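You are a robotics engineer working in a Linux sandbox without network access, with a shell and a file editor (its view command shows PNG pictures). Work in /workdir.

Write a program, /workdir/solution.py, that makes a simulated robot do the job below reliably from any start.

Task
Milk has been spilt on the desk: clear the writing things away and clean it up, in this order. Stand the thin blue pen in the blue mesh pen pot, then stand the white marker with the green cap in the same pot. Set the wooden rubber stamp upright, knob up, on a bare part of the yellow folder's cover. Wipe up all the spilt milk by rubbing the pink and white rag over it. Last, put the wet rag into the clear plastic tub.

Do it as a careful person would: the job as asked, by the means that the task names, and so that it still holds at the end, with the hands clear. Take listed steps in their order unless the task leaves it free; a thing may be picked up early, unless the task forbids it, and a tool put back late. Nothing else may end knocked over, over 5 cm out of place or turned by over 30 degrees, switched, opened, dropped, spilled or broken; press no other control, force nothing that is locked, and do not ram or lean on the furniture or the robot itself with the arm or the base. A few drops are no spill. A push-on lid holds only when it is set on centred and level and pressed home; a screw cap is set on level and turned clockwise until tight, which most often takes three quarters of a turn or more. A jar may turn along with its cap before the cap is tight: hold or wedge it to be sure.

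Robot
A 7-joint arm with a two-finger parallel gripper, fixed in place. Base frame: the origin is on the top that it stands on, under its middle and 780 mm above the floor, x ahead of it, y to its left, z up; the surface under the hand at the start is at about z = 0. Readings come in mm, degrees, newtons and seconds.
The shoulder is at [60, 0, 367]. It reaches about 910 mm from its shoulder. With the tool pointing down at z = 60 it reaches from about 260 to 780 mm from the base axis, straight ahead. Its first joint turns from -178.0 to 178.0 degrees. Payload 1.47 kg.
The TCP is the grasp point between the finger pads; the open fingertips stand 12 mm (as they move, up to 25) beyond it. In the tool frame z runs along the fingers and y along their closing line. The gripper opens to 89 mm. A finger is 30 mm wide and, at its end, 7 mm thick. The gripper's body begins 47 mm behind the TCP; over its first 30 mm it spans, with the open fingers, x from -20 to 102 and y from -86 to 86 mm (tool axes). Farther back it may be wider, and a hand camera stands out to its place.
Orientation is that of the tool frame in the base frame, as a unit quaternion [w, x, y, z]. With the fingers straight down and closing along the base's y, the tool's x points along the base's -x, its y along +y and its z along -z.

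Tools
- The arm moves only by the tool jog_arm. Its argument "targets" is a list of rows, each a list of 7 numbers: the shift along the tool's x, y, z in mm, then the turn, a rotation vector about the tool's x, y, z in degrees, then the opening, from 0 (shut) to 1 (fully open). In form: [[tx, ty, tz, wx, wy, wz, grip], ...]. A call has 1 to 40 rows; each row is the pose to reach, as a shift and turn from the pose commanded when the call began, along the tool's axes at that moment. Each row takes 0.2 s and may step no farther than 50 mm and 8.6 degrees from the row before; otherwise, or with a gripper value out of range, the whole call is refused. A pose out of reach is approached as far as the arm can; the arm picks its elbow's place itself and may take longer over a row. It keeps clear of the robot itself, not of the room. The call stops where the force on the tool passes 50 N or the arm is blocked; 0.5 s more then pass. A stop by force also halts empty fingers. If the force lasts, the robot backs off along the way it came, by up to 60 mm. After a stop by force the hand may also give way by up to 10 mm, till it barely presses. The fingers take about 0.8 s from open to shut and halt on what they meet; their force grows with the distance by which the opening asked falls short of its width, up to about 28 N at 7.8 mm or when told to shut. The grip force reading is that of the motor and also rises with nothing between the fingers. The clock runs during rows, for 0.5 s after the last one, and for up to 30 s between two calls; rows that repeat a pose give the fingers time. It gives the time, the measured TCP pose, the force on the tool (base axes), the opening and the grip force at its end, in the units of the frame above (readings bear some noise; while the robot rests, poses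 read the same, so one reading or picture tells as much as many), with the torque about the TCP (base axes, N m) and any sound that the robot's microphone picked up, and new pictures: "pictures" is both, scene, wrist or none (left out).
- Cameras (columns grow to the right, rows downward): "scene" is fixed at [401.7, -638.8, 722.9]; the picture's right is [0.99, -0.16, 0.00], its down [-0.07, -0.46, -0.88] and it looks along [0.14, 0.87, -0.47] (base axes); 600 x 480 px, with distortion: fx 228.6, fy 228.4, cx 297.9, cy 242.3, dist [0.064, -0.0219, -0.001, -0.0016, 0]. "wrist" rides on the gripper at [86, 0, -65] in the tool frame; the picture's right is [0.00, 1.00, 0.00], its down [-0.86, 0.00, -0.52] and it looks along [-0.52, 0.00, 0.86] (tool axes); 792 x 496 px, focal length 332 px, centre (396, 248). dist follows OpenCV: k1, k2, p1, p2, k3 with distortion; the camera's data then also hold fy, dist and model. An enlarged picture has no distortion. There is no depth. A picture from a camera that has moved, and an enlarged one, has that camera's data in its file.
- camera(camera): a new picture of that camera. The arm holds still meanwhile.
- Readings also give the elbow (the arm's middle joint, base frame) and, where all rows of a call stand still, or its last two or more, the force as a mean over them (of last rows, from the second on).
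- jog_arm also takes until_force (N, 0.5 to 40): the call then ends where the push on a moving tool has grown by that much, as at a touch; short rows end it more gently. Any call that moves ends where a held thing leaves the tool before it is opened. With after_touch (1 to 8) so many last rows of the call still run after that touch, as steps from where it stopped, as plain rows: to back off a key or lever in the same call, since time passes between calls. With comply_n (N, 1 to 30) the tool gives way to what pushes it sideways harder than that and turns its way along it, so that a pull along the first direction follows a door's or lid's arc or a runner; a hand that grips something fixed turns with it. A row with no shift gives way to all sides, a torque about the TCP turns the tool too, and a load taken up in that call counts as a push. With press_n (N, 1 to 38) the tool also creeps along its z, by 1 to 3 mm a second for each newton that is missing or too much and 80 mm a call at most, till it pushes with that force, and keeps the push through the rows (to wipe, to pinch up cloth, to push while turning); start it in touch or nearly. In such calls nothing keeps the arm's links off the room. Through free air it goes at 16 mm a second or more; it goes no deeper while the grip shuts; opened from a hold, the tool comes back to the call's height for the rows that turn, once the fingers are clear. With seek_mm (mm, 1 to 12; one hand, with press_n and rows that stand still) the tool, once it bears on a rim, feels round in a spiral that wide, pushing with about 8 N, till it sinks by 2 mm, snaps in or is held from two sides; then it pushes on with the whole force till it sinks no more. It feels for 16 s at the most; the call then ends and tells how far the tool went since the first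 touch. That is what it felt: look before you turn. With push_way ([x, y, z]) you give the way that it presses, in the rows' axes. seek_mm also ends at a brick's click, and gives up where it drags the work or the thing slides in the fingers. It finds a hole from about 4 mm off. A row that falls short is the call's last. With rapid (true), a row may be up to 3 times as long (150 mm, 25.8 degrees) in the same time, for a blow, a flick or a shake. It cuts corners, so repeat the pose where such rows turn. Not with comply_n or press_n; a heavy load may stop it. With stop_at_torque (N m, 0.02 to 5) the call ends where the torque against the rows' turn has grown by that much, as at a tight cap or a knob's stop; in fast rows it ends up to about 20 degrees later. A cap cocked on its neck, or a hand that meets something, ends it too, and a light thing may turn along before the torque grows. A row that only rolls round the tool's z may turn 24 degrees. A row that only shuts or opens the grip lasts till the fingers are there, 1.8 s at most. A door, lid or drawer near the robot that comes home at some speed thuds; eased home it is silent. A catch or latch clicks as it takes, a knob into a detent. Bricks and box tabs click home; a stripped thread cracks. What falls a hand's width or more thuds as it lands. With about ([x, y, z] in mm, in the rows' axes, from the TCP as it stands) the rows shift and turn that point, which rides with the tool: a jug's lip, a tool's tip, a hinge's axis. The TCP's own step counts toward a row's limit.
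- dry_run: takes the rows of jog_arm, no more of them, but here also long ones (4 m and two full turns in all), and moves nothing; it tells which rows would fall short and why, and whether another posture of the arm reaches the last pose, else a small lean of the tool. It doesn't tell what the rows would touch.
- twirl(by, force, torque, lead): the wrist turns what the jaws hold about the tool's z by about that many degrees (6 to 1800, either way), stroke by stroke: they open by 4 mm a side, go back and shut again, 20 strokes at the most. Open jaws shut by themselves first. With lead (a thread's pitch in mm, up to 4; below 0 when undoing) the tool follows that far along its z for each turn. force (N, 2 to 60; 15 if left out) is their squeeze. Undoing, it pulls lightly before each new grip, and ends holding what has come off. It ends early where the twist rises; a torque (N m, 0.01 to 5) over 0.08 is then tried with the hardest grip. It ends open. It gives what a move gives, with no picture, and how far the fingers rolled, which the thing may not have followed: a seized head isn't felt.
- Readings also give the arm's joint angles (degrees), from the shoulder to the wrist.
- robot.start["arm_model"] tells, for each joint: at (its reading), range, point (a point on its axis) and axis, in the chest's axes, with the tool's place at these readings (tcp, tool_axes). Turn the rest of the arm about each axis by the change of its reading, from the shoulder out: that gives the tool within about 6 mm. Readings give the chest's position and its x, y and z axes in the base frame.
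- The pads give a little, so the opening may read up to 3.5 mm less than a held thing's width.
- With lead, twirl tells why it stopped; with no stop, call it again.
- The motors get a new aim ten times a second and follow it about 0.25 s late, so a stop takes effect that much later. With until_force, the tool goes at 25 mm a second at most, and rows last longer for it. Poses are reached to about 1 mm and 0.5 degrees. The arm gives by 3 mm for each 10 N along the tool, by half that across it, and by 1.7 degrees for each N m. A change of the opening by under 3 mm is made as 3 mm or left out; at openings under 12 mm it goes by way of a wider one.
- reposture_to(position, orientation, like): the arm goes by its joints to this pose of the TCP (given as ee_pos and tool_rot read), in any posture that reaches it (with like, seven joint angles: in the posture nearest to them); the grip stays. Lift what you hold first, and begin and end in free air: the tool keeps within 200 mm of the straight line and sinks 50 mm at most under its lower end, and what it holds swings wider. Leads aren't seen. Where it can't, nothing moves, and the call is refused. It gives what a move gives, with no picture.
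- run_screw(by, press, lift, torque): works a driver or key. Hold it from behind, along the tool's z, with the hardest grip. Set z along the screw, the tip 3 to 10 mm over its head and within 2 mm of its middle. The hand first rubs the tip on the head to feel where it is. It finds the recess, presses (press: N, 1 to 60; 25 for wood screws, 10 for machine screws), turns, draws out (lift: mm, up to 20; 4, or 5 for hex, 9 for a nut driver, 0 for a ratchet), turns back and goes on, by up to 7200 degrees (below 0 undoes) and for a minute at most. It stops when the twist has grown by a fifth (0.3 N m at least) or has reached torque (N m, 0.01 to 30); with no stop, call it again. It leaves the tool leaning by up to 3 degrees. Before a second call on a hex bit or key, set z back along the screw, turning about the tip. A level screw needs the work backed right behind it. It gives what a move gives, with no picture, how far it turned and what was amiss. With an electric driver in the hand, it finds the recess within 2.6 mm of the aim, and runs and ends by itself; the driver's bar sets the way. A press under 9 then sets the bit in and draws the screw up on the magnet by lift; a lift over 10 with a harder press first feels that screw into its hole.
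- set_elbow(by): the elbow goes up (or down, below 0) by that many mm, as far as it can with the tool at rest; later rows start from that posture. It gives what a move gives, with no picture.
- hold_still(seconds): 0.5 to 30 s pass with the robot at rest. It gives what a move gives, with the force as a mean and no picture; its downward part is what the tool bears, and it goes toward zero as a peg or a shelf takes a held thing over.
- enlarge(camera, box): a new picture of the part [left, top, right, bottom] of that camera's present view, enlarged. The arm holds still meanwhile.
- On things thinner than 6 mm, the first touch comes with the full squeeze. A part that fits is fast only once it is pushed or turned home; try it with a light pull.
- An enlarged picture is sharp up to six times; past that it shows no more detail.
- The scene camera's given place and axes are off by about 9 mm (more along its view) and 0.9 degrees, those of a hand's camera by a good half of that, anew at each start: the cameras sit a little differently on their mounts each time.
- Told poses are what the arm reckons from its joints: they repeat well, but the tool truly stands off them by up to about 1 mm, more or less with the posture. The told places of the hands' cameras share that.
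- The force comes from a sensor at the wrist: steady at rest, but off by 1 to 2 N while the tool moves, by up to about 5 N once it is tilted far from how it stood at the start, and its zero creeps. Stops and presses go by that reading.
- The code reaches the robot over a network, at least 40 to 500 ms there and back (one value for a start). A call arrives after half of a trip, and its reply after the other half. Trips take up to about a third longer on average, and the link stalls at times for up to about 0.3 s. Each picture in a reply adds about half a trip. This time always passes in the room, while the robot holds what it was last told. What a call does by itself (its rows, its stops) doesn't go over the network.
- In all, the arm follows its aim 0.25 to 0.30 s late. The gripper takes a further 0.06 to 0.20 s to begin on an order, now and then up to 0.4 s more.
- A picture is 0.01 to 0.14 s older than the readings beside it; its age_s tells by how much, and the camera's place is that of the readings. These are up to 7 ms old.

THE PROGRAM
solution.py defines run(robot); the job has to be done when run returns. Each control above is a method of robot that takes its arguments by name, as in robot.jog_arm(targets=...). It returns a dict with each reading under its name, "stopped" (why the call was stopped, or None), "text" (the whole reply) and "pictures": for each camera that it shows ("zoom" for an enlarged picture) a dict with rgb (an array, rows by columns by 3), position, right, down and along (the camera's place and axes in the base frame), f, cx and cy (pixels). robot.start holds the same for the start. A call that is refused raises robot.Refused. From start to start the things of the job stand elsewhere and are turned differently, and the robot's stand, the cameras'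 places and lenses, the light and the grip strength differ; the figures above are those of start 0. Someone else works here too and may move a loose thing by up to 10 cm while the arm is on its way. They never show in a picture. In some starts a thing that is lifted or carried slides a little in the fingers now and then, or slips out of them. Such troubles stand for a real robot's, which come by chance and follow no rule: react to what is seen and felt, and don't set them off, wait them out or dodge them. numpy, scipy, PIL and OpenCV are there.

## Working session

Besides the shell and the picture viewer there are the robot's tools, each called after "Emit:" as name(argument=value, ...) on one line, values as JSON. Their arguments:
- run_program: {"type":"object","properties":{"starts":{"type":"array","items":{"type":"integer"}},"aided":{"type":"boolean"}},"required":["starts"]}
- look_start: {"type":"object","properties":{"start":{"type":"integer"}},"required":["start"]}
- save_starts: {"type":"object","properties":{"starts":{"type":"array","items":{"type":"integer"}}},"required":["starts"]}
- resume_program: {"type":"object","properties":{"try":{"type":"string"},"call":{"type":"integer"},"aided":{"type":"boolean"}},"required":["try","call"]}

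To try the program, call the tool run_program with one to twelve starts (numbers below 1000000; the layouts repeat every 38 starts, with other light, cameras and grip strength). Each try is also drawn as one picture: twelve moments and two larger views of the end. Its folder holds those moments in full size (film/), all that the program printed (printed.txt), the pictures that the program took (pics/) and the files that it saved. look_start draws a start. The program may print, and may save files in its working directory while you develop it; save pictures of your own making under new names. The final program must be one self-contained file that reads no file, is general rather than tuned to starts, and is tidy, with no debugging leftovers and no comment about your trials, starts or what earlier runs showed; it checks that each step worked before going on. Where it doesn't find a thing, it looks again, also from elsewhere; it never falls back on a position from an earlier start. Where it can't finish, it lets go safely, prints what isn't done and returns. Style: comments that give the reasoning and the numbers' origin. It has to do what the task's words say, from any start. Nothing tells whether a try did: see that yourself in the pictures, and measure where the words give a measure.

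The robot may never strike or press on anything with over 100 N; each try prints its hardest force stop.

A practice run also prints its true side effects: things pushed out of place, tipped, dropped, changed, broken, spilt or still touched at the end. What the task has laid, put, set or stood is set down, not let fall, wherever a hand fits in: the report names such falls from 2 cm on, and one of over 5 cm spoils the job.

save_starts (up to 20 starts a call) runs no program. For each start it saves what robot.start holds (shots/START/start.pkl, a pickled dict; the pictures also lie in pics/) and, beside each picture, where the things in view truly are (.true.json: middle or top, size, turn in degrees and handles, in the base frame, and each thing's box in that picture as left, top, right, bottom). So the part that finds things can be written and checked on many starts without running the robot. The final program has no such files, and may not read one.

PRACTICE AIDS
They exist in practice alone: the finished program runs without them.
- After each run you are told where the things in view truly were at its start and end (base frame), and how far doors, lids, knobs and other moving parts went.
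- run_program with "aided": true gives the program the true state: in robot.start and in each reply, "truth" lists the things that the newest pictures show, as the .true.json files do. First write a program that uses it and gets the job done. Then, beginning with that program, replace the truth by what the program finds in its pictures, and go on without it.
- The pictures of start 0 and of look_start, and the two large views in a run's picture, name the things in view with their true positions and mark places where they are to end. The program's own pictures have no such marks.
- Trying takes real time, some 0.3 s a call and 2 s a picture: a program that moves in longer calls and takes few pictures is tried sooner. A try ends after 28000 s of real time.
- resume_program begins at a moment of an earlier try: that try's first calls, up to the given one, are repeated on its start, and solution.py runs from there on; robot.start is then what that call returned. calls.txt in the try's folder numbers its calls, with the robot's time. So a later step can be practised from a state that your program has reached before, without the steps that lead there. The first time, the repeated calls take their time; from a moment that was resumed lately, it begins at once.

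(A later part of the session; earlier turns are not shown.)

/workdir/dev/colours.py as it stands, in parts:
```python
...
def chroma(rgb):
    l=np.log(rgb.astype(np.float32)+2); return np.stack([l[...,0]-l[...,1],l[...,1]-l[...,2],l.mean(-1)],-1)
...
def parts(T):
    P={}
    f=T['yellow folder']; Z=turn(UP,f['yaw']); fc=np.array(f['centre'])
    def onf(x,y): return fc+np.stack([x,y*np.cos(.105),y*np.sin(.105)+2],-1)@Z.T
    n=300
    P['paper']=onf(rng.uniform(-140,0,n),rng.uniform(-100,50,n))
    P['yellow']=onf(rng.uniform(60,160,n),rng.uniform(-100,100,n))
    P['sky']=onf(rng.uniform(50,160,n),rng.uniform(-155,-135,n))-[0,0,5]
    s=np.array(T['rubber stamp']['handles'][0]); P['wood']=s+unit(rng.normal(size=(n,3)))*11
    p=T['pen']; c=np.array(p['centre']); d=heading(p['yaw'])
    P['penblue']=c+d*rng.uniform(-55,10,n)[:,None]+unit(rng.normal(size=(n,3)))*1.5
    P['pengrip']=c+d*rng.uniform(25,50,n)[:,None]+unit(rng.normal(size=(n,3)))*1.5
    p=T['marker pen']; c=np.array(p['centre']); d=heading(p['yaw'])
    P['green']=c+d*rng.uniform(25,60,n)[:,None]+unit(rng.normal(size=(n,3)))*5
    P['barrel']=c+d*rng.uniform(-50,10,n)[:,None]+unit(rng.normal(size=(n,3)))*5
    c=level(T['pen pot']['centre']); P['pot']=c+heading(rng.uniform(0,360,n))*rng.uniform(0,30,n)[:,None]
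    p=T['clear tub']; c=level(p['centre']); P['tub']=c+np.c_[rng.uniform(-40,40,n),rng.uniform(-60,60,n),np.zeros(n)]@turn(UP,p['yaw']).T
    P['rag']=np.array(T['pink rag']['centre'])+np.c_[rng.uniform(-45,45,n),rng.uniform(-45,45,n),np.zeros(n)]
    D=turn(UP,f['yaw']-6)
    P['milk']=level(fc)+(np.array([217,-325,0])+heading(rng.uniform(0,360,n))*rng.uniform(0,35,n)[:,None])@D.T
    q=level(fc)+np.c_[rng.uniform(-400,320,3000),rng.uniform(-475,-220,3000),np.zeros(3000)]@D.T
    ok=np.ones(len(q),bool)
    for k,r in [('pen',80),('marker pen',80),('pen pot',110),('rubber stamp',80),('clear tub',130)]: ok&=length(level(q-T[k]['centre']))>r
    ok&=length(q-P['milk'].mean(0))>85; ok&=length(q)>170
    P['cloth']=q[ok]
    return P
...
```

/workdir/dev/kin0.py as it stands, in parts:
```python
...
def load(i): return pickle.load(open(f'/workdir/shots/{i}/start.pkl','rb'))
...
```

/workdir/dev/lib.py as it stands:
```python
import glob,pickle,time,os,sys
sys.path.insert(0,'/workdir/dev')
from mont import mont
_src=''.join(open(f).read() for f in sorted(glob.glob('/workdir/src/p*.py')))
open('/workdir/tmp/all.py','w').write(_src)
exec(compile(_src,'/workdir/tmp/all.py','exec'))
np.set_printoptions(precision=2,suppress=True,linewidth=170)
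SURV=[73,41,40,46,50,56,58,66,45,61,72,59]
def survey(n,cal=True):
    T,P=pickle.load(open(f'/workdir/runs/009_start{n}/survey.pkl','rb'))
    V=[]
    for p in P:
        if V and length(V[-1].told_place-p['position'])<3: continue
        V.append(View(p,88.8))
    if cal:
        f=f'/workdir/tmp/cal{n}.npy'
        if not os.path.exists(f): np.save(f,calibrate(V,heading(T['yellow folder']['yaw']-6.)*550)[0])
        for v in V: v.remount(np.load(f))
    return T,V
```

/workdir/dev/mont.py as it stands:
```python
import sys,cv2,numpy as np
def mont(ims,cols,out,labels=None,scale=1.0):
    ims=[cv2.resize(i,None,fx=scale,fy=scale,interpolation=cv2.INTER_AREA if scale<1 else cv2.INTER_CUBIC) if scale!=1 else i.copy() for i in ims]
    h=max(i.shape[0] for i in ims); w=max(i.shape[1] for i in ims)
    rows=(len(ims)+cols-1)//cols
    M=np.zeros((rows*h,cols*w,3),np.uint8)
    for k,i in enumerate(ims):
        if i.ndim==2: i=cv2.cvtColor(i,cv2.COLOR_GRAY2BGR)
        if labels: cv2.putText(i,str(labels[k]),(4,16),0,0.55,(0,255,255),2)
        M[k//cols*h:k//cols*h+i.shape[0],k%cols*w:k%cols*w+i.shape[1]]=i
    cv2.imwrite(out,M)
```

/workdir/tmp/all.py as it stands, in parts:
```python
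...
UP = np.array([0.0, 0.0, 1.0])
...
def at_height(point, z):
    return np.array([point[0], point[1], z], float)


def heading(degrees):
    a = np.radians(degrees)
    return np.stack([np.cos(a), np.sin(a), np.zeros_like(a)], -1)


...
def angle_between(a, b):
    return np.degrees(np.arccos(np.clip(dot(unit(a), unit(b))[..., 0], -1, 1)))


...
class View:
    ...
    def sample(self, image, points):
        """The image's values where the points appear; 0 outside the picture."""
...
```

View /workdir/tmp/a.png

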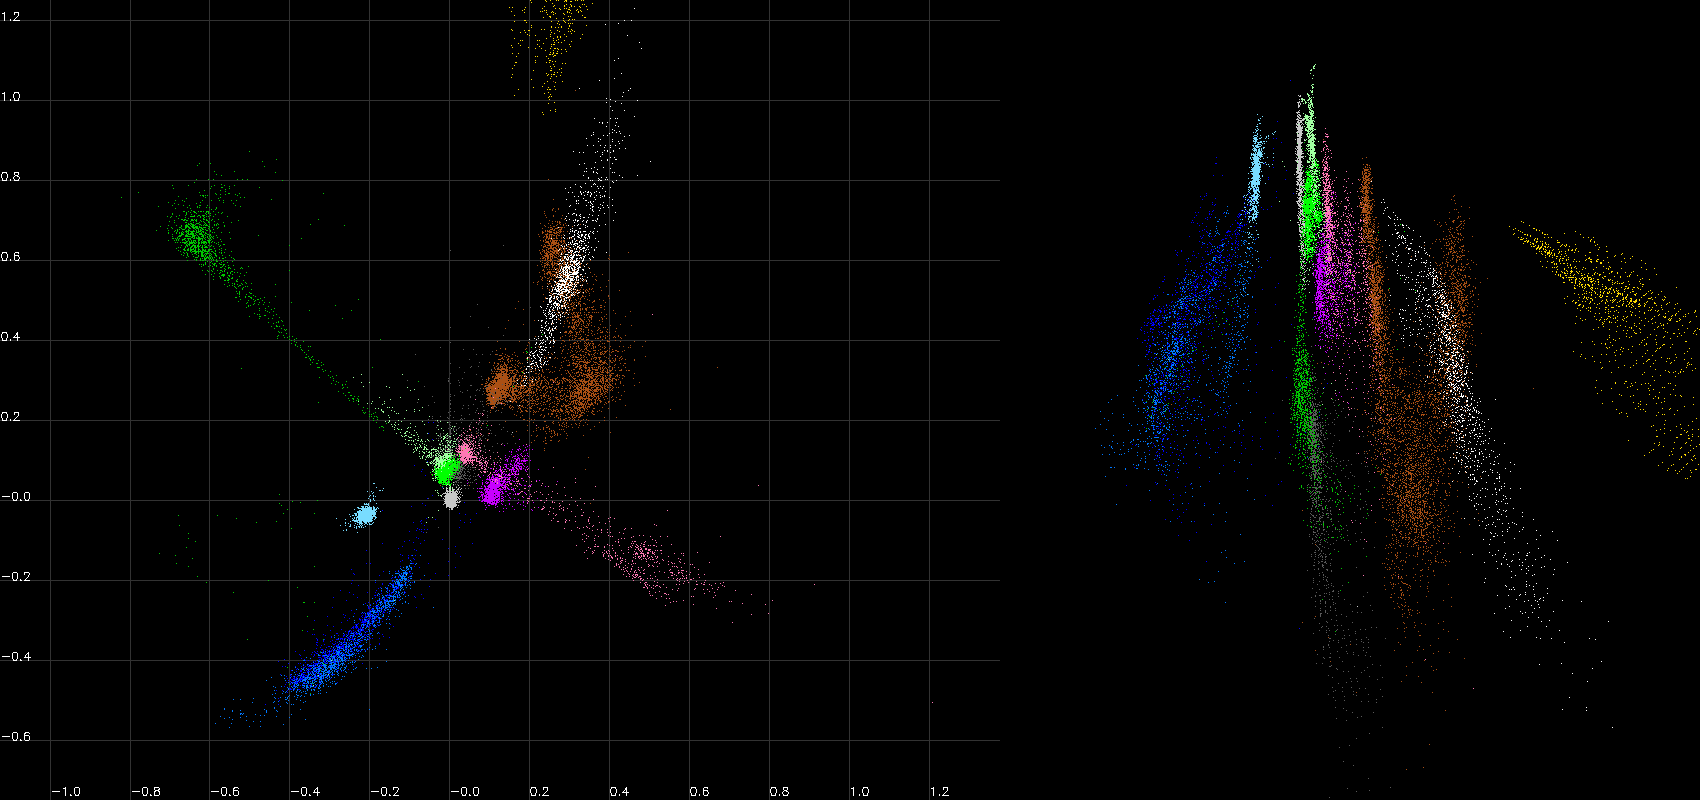

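```bash
cd /workdir && cat > dev/maps.py <<'E'
import sys; sys.path.insert(0,'dev')
from lib import *
from colours import parts,chroma
def ramp(x,a,b): return np.clip((x-a)/(b-a),0,1)
ims=[];lab=[]
for n,k in [(73,3),(56,4),(66,5),(50,4),(72,5),(45,3)]:
    T,V=survey(n); P=parts(T); ws=[]
    for v in V:
        ok=v.sample(v.clear,P['paper'])>.99
        if ok.sum()>50: ws.append(np.median(chroma(v.sample(v.rgb,P['paper'])[ok]),0))
    w=np.median(ws,0); v=V[k]
    c=chroma(cv2.GaussianBlur(v.rgb.astype(np.float32),(0,0),0.7)); a=c[...,0]-w[0]; b=c[...,1]-w[1]
    o=np.stack([ramp(b,0.8,-0.2),ramp(a,0.5,-0.3),ramp(a+b,-0.2,1.0)],-1)
    ims.append((o*255).astype(np.uint8)); lab.append(n)
mont(ims,2,'tmp/a.png',lab)
E
python3 dev/maps.py; python3 - <<'E'
import pickle,numpy as np
for i in range(38):
    s=pickle.load(open(f'/workdir/shots/{i}/start.pkl','rb'))
    print(i,np.round(s['ee_pos']).astype(int).tolist(),end='; ')
E
```

```text
0 [505, 3, 380]; 1 [462, -25, 313]; 2 [368, 134, 352]; 3 [52, -394, 332]; 4 [170, -393, 326]; 5 [478, 89, 368]; 6 [382, 198, 403]; 7 [172, -423, 379]; 8 [506, -14, 405]; 9 [469, 48, 326]; 10 [235, -389, 331]; 11 [393, -245, 363]; 12 [438, -162, 413]; 13 [406, 70, 377]; 14 [349, 306, 412]; 15 [428, -177, 383]; 16 [446, 123, 329]; 17 [414, -177, 391]; 18 [460, -50, 387]; 19 [471, 28, 405]; 20 [392, -133, 379]; 21 [368, -269, 344]; 22 [355, 297, 399]; 23 [382, 88, 411]; 24 [370, 127, 327]; 25 [225, 290, 406]; 26 [370, -35, 384]; 27 [411, 341, 332]; 28 [295, 376, 378]; 29 [402, 351, 384]; 30 [455, 280, 320]; 31 [203, -441, 311]; 32 [405, 191, 383]; 33 [405, 274, 383]; 34 [369, 100, 410]; 35 [458, -70, 336]; 36 [461, -45, 365]; 37 [459, 63, 394]; 
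```

View /workdir/tmp/a.png

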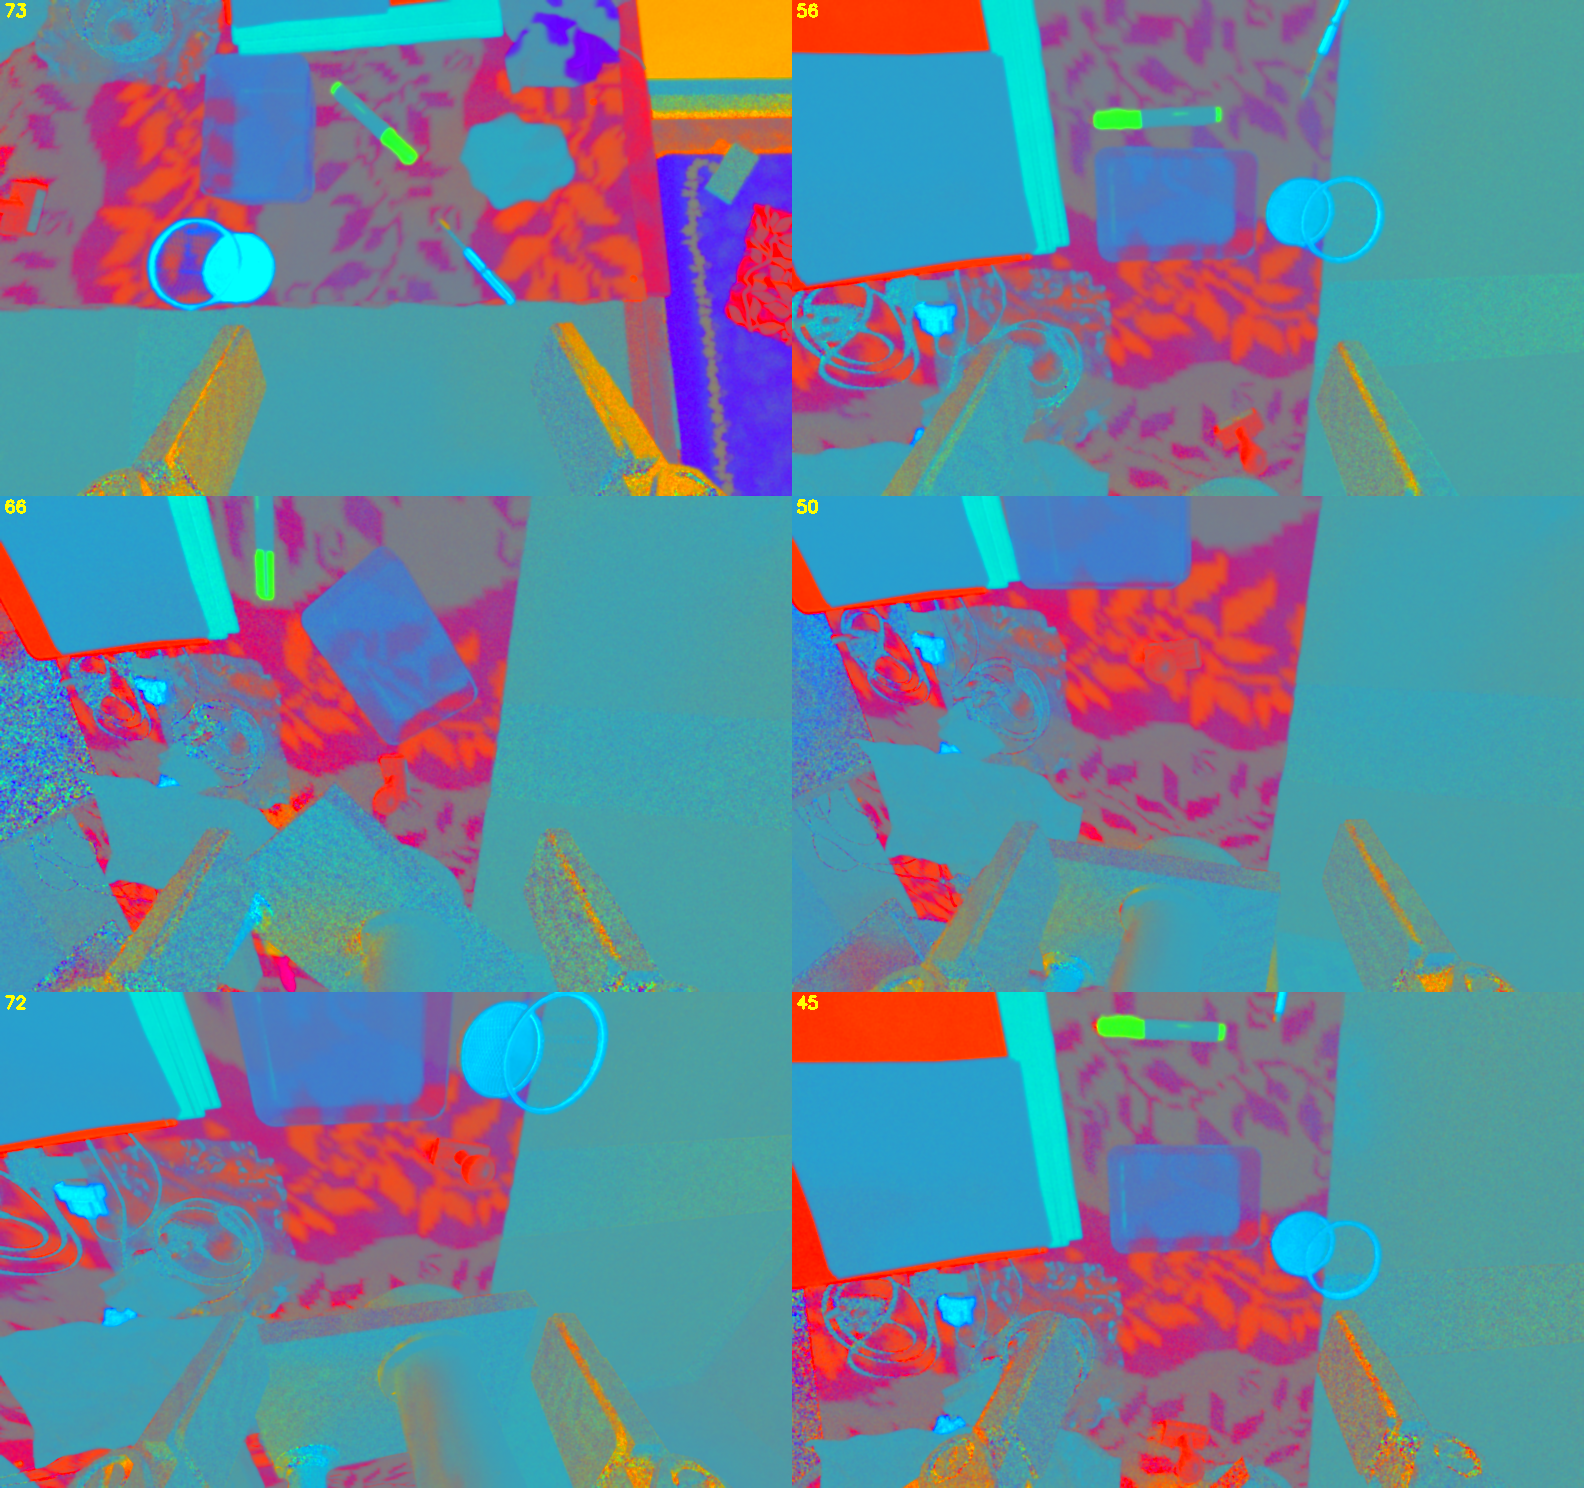

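```bash
cd /workdir && cat > dev/prof.py <<'E'
import sys; sys.path.insert(0,'dev')
from lib import *
out=[]
def grid(im,half_u,half_v,s):
    im=im.copy()
    for t in range(-int(half_u//10)*10,int(half_u)+1,10):
        x=int((t+half_u)*s); cv2.line(im,(x,0),(x,8),(255,255,255)); cv2.putText(im,str(t),(x-8,20),0,.35,(255,255,255))
    for t in range(-int(half_v//10)*10,int(half_v)+1,10):
        y=int((t+half_v)*s); cv2.line(im,(0,y),(8,y),(255,255,255)); cv2.putText(im,str(t),(10,y+4),0,.35,(255,255,255))
    return im
def avg(name,hu,hv,s,z,maxtilt=25):
    acc=0;w=0
    for n in SURV:
        T,V=survey(n); t=T[name]; c=at_height(t['centre'],z); d=heading(t['yaw']); e=np.cross(UP,d)
        u,v=np.meshgrid(np.arange(-hu,hu,1/s),np.arange(-hv,hv,1/s)); P=c+u[...,None]*d+v[...,None]*e
        for vw in V:
            if angle_between(vw.place-c,UP)>maxtilt: continue
            ok=vw.sample(vw.clear,P)
            if ok.min()<.9: continue
            acc=acc+vw.sample(vw.rgb.astype(np.float32),P); w+=1
    print(name,w)
    return grid(np.clip(acc/w*1.3,0,255).astype(np.uint8)[...,::-1],hu,hv,s)
a=np.vstack([avg('pen',80,14,8,5),avg('marker pen',80,16,8,9)])
b=[avg('pen pot',50,50,4.26,0,40),avg('pen pot',50,50,4.26,97,40),avg('rubber stamp',50,50,4.26,20,50)]
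c=[avg('clear tub',70,90,3.04,0,40),avg('clear tub',70,90,3.04,60,40),avg('rubber stamp',35,45,6.08,61,50)]
def fit(r): r=np.hstack(r); return cv2.copyMakeBorder(r[:,:1280],0,0,0,max(0,1280-r.shape[1]),0)
cv2.imwrite('tmp/a.png',np.vstack([a,fit(b),fit(c)]))
E
python3 dev/prof.py
```

```text
pen 14
marker pen 30
pen pot 40
pen pot 29
rubber stamp 44
clear tub 47
clear tub 38
rubber stamp 38
```

View /workdir/tmp/a.png

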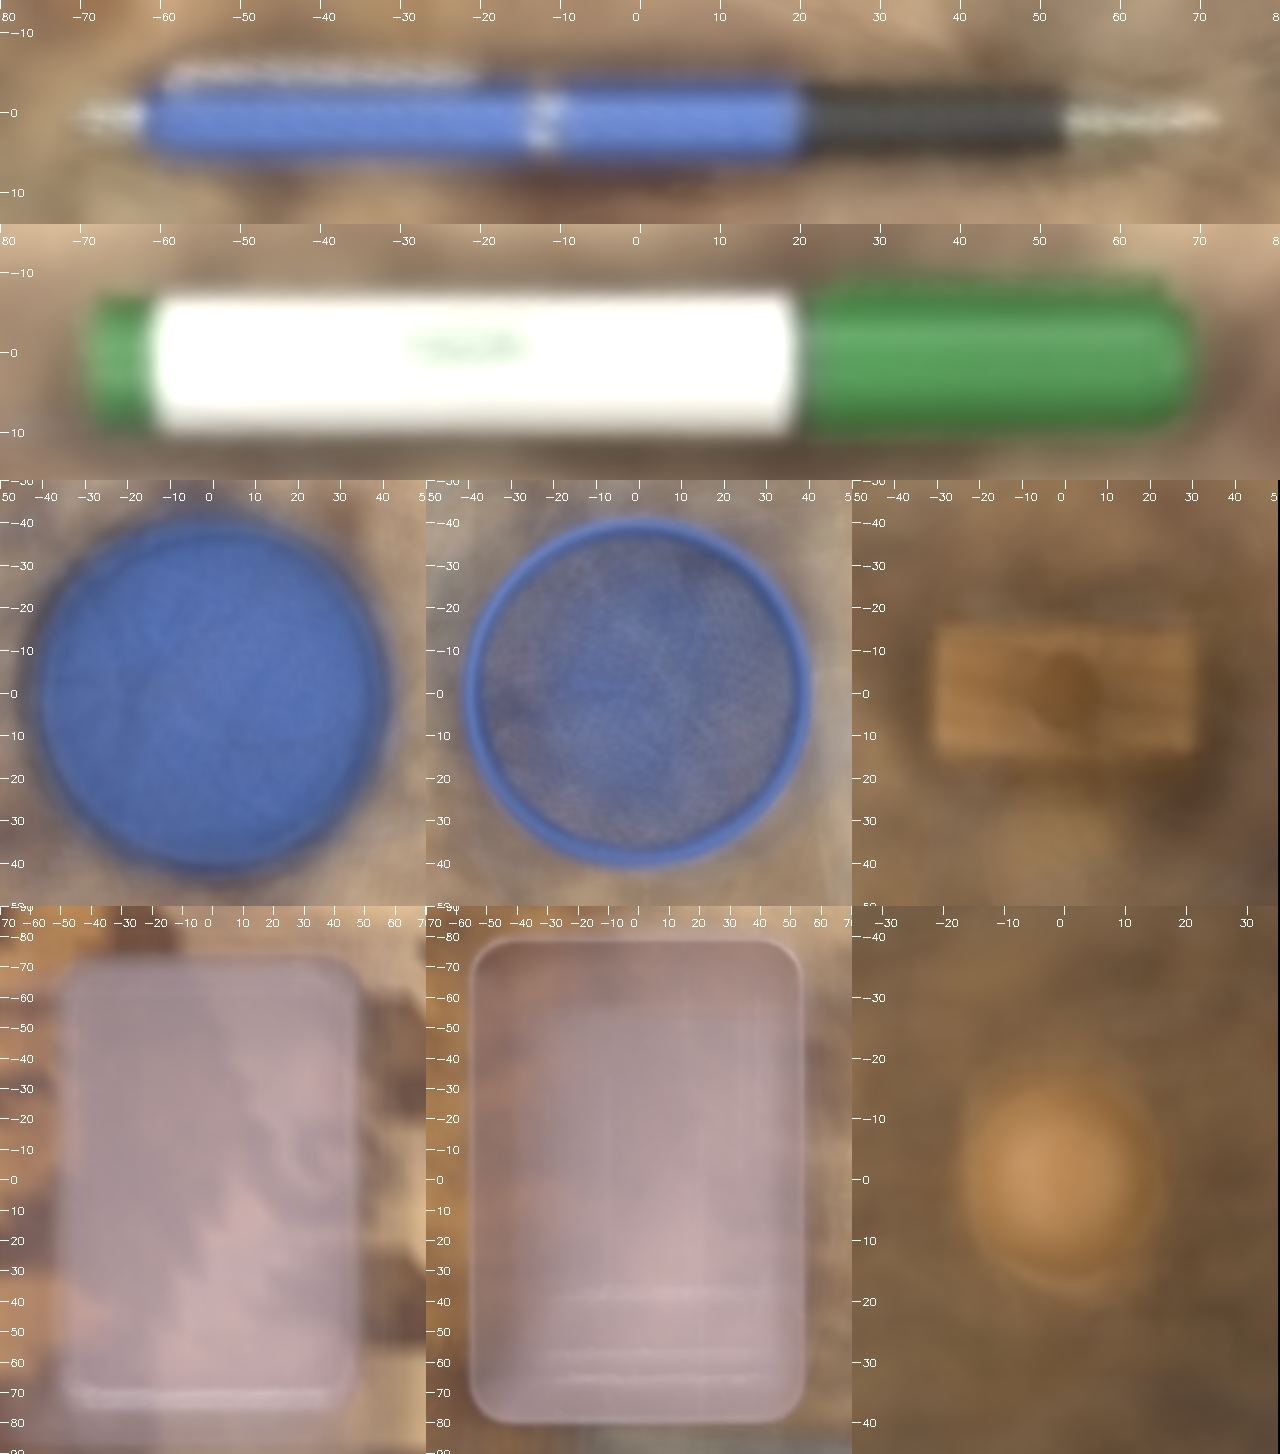

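```bash
cd /workdir
ls runs; ls runs/007*; sed -n 1,200p runs/007*/solution.py 2>/dev/null | tail -60
```

```text
003_start0
004_start0
005_start0
006_start0
007_start41
007_start73
008_start0
009_start40
009_start41
009_start45
009_start46
009_start50
009_start56
009_start58
009_start59
009_start61
009_start66
009_start72
009_start73
runs/007_start41:
calls.txt
film
film.png
pics
printed.txt
solution.py

runs/007_start73:
calls.txt
film
film.png
pics
printed.txt
solution.py
    q = np.asarray(joints, float).T
    sideways = np.array([0.0, 1.0, 0.0])
    upper = turn(UP, q[0]) @ turn(sideways, q[1]) @ turn(UP, q[2])
    fore = upper @ turn(sideways, q[3] - 180)
    hand = fore @ turn(-UP, q[4]) @ turn(sideways, q[5])
    elbow = SHOULDER + upper @ UPPER_ARM
    wrist = elbow + fore @ FOREARM
    tool = Pose(wrist + hand @ np.array([WRIST_ASIDE, 0, -WRIST_BACK]),
                hand @ turn(-UP, q[6]) * [1, -1, -1])
    # The wrist's motor stands out along the sixth axis; both sides are kept clear.
    motor, back = 55 * hand[..., 1], fore[..., 2]
    links = [wrist + motor, wrist - motor, wrist + 80 * back + motor, wrist + 80 * back - motor,
             wrist + 170 * back, wrist + 260 * back, elbow]
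    return tool, np.stack(links, -2)


LINK_RADII = np.array([48, 48, 48, 48, 55, 65, 90.0])


def inverse(poses, side, swivel):
    """Joint angles for tool poses, with a flag for those that are truly reached.

    side is the sign of the sixth joint; swivel swings the elbow away from straight up.
    The wrist's place and the forearm's direction depend on each other, so both are iterated.
    """
    upper, fore = length(UPPER_ARM), length(FOREARM)
    upper_bend = math.atan2(UPPER_ARM[0], UPPER_ARM[2])
    fore_bend = math.atan2(FOREARM[0], -FOREARM[2])
    fingers = poses.rot[..., 2]
    behind = poses.pos - WRIST_BACK * fingers - SHOULDER
    swivel, side = np.radians(swivel)[..., None], np.asarray(side)[..., None]
    aside = side * unit(behind - dot(behind, fingers) * fingers)
    for _ in range(16):
        span = behind - WRIST_ASIDE * aside
        reach = length(span)[..., None]
        out = span / reach
        up = unit(UP - out[..., 2:] * out)
        up = up * np.cos(swivel) + np.cross(out, up) * np.sin(swivel)
        at_wrist = fore_bend + np.arccos(np.clip(
            (fore ** 2 + reach ** 2 - upper ** 2) / (2 * fore * reach), -1, 1))
        fifth = np.cos(at_wrist) * out - np.sin(at_wrist) * up
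        change = side * unit(fifth - dot(fifth, fingers) * fingers) - aside
        aside = unit(aside + 0.7 * change)
    at_shoulder = upper_bend + np.arccos(np.clip(
        (upper ** 2 + reach ** 2 - fore ** 2) / (2 * upper * reach), -1, 1))
    third = np.cos(at_shoulder) * out + np.sin(at_shoulder) * up
    fourth, sixth = np.cross(up, out), np.cross(aside, fingers)
    second = unit(np.cross(UP, third))
    second = second * np.sign(dot(second, fourth))
    joints = np.stack([bearing(second) - 90, angle_about(UP, third, second),
                       angle_about(second, fourth, third),
                       np.degrees(at_shoulder + at_wrist)[..., 0],
                       angle_about(fourth, sixth, fifth), angle_about(fifth, fingers, sixth),
                       angle_about(aside, poses.rot[..., 0], fingers)], -1)
    joints[..., 0] = (joints[..., 0] + 180) % 360 - 180
    # The stretched arm spans 649 mm; 3 mm are kept so that the elbow never locks.
    reached = (length(change) < 0.02) & (reach[..., 0] < upper + fore - 3)
    reached &= ((joints > JOINT_LOW + 4) & (joints < JOINT_HIGH - 4)).all(-1)
    return joints, reached
```

```bash
cd /workdir && sed -n '/^def run/,$p' runs/006*/solution.py | cut -c1-200; cat > dev/build.sh <<'E'
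#!/bin/bash
# build solution.py from the parts, plus optional dev add-ons
cd /workdir && cat src/p*.py "$@" > solution.py && python3 -m py_compile solution.py && wc -l solution.py
E
chmod +x dev/build.sh
```

```text
def run(robot):
    x=X(robot); x.grip=0.0
    def rag(r):
        t=truth(r).get('pink rag'); print('   rag',t and {k:t[k] for k in t if k!='box'})
    def path(way,step,tag,**kw):
        rows=x.rows(way,x.grip,step); print(len(rows)); r=robot.jog_arm(targets=rows[:40],**kw); x.note(r,tag); return r
    m=np.array([815,45,0.]); R=tilted(4,28); a=R[:,2]
    def at(px,py,h): return np.array([px,py,15*np.sin(np.radians(28))+h])-a*24.5
    for k,h in enumerate((3.0,1.0)):
        x.go(at(800,150,20),R,step=35)
        x.go(at(800,150,h),R,step=10)
        way=[]
        for j,px in enumerate((770,795,820,845,870)):
            ys=(115,-15) if j%2==0 else (-15,115)
            way+=[(at(px,ys[0],h),R),(at(px,ys[1],h),R)]
        path(way,25,'w')
        x.go(at(800,170,170),R,step=35); x.around(m,110)
    R=rot([0,0,1],-17)@tilted(0,0,0)
    x.go([505,77,250],R,step=30); x.pic(); rag(robot.camera(camera='wrist'))
    x.go([505,77,120],R,step=20); x.around([505,77,50],150)
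    x.go([505,77,55],R,step=20); x.around([505,77,50],150);rag(robot.camera(camera='wrist'))
    x.jaw(0.45); x.go([505,77,200],R,step=25); x.around([505,77,50],150);rag(robot.camera(camera='wrist'))
```

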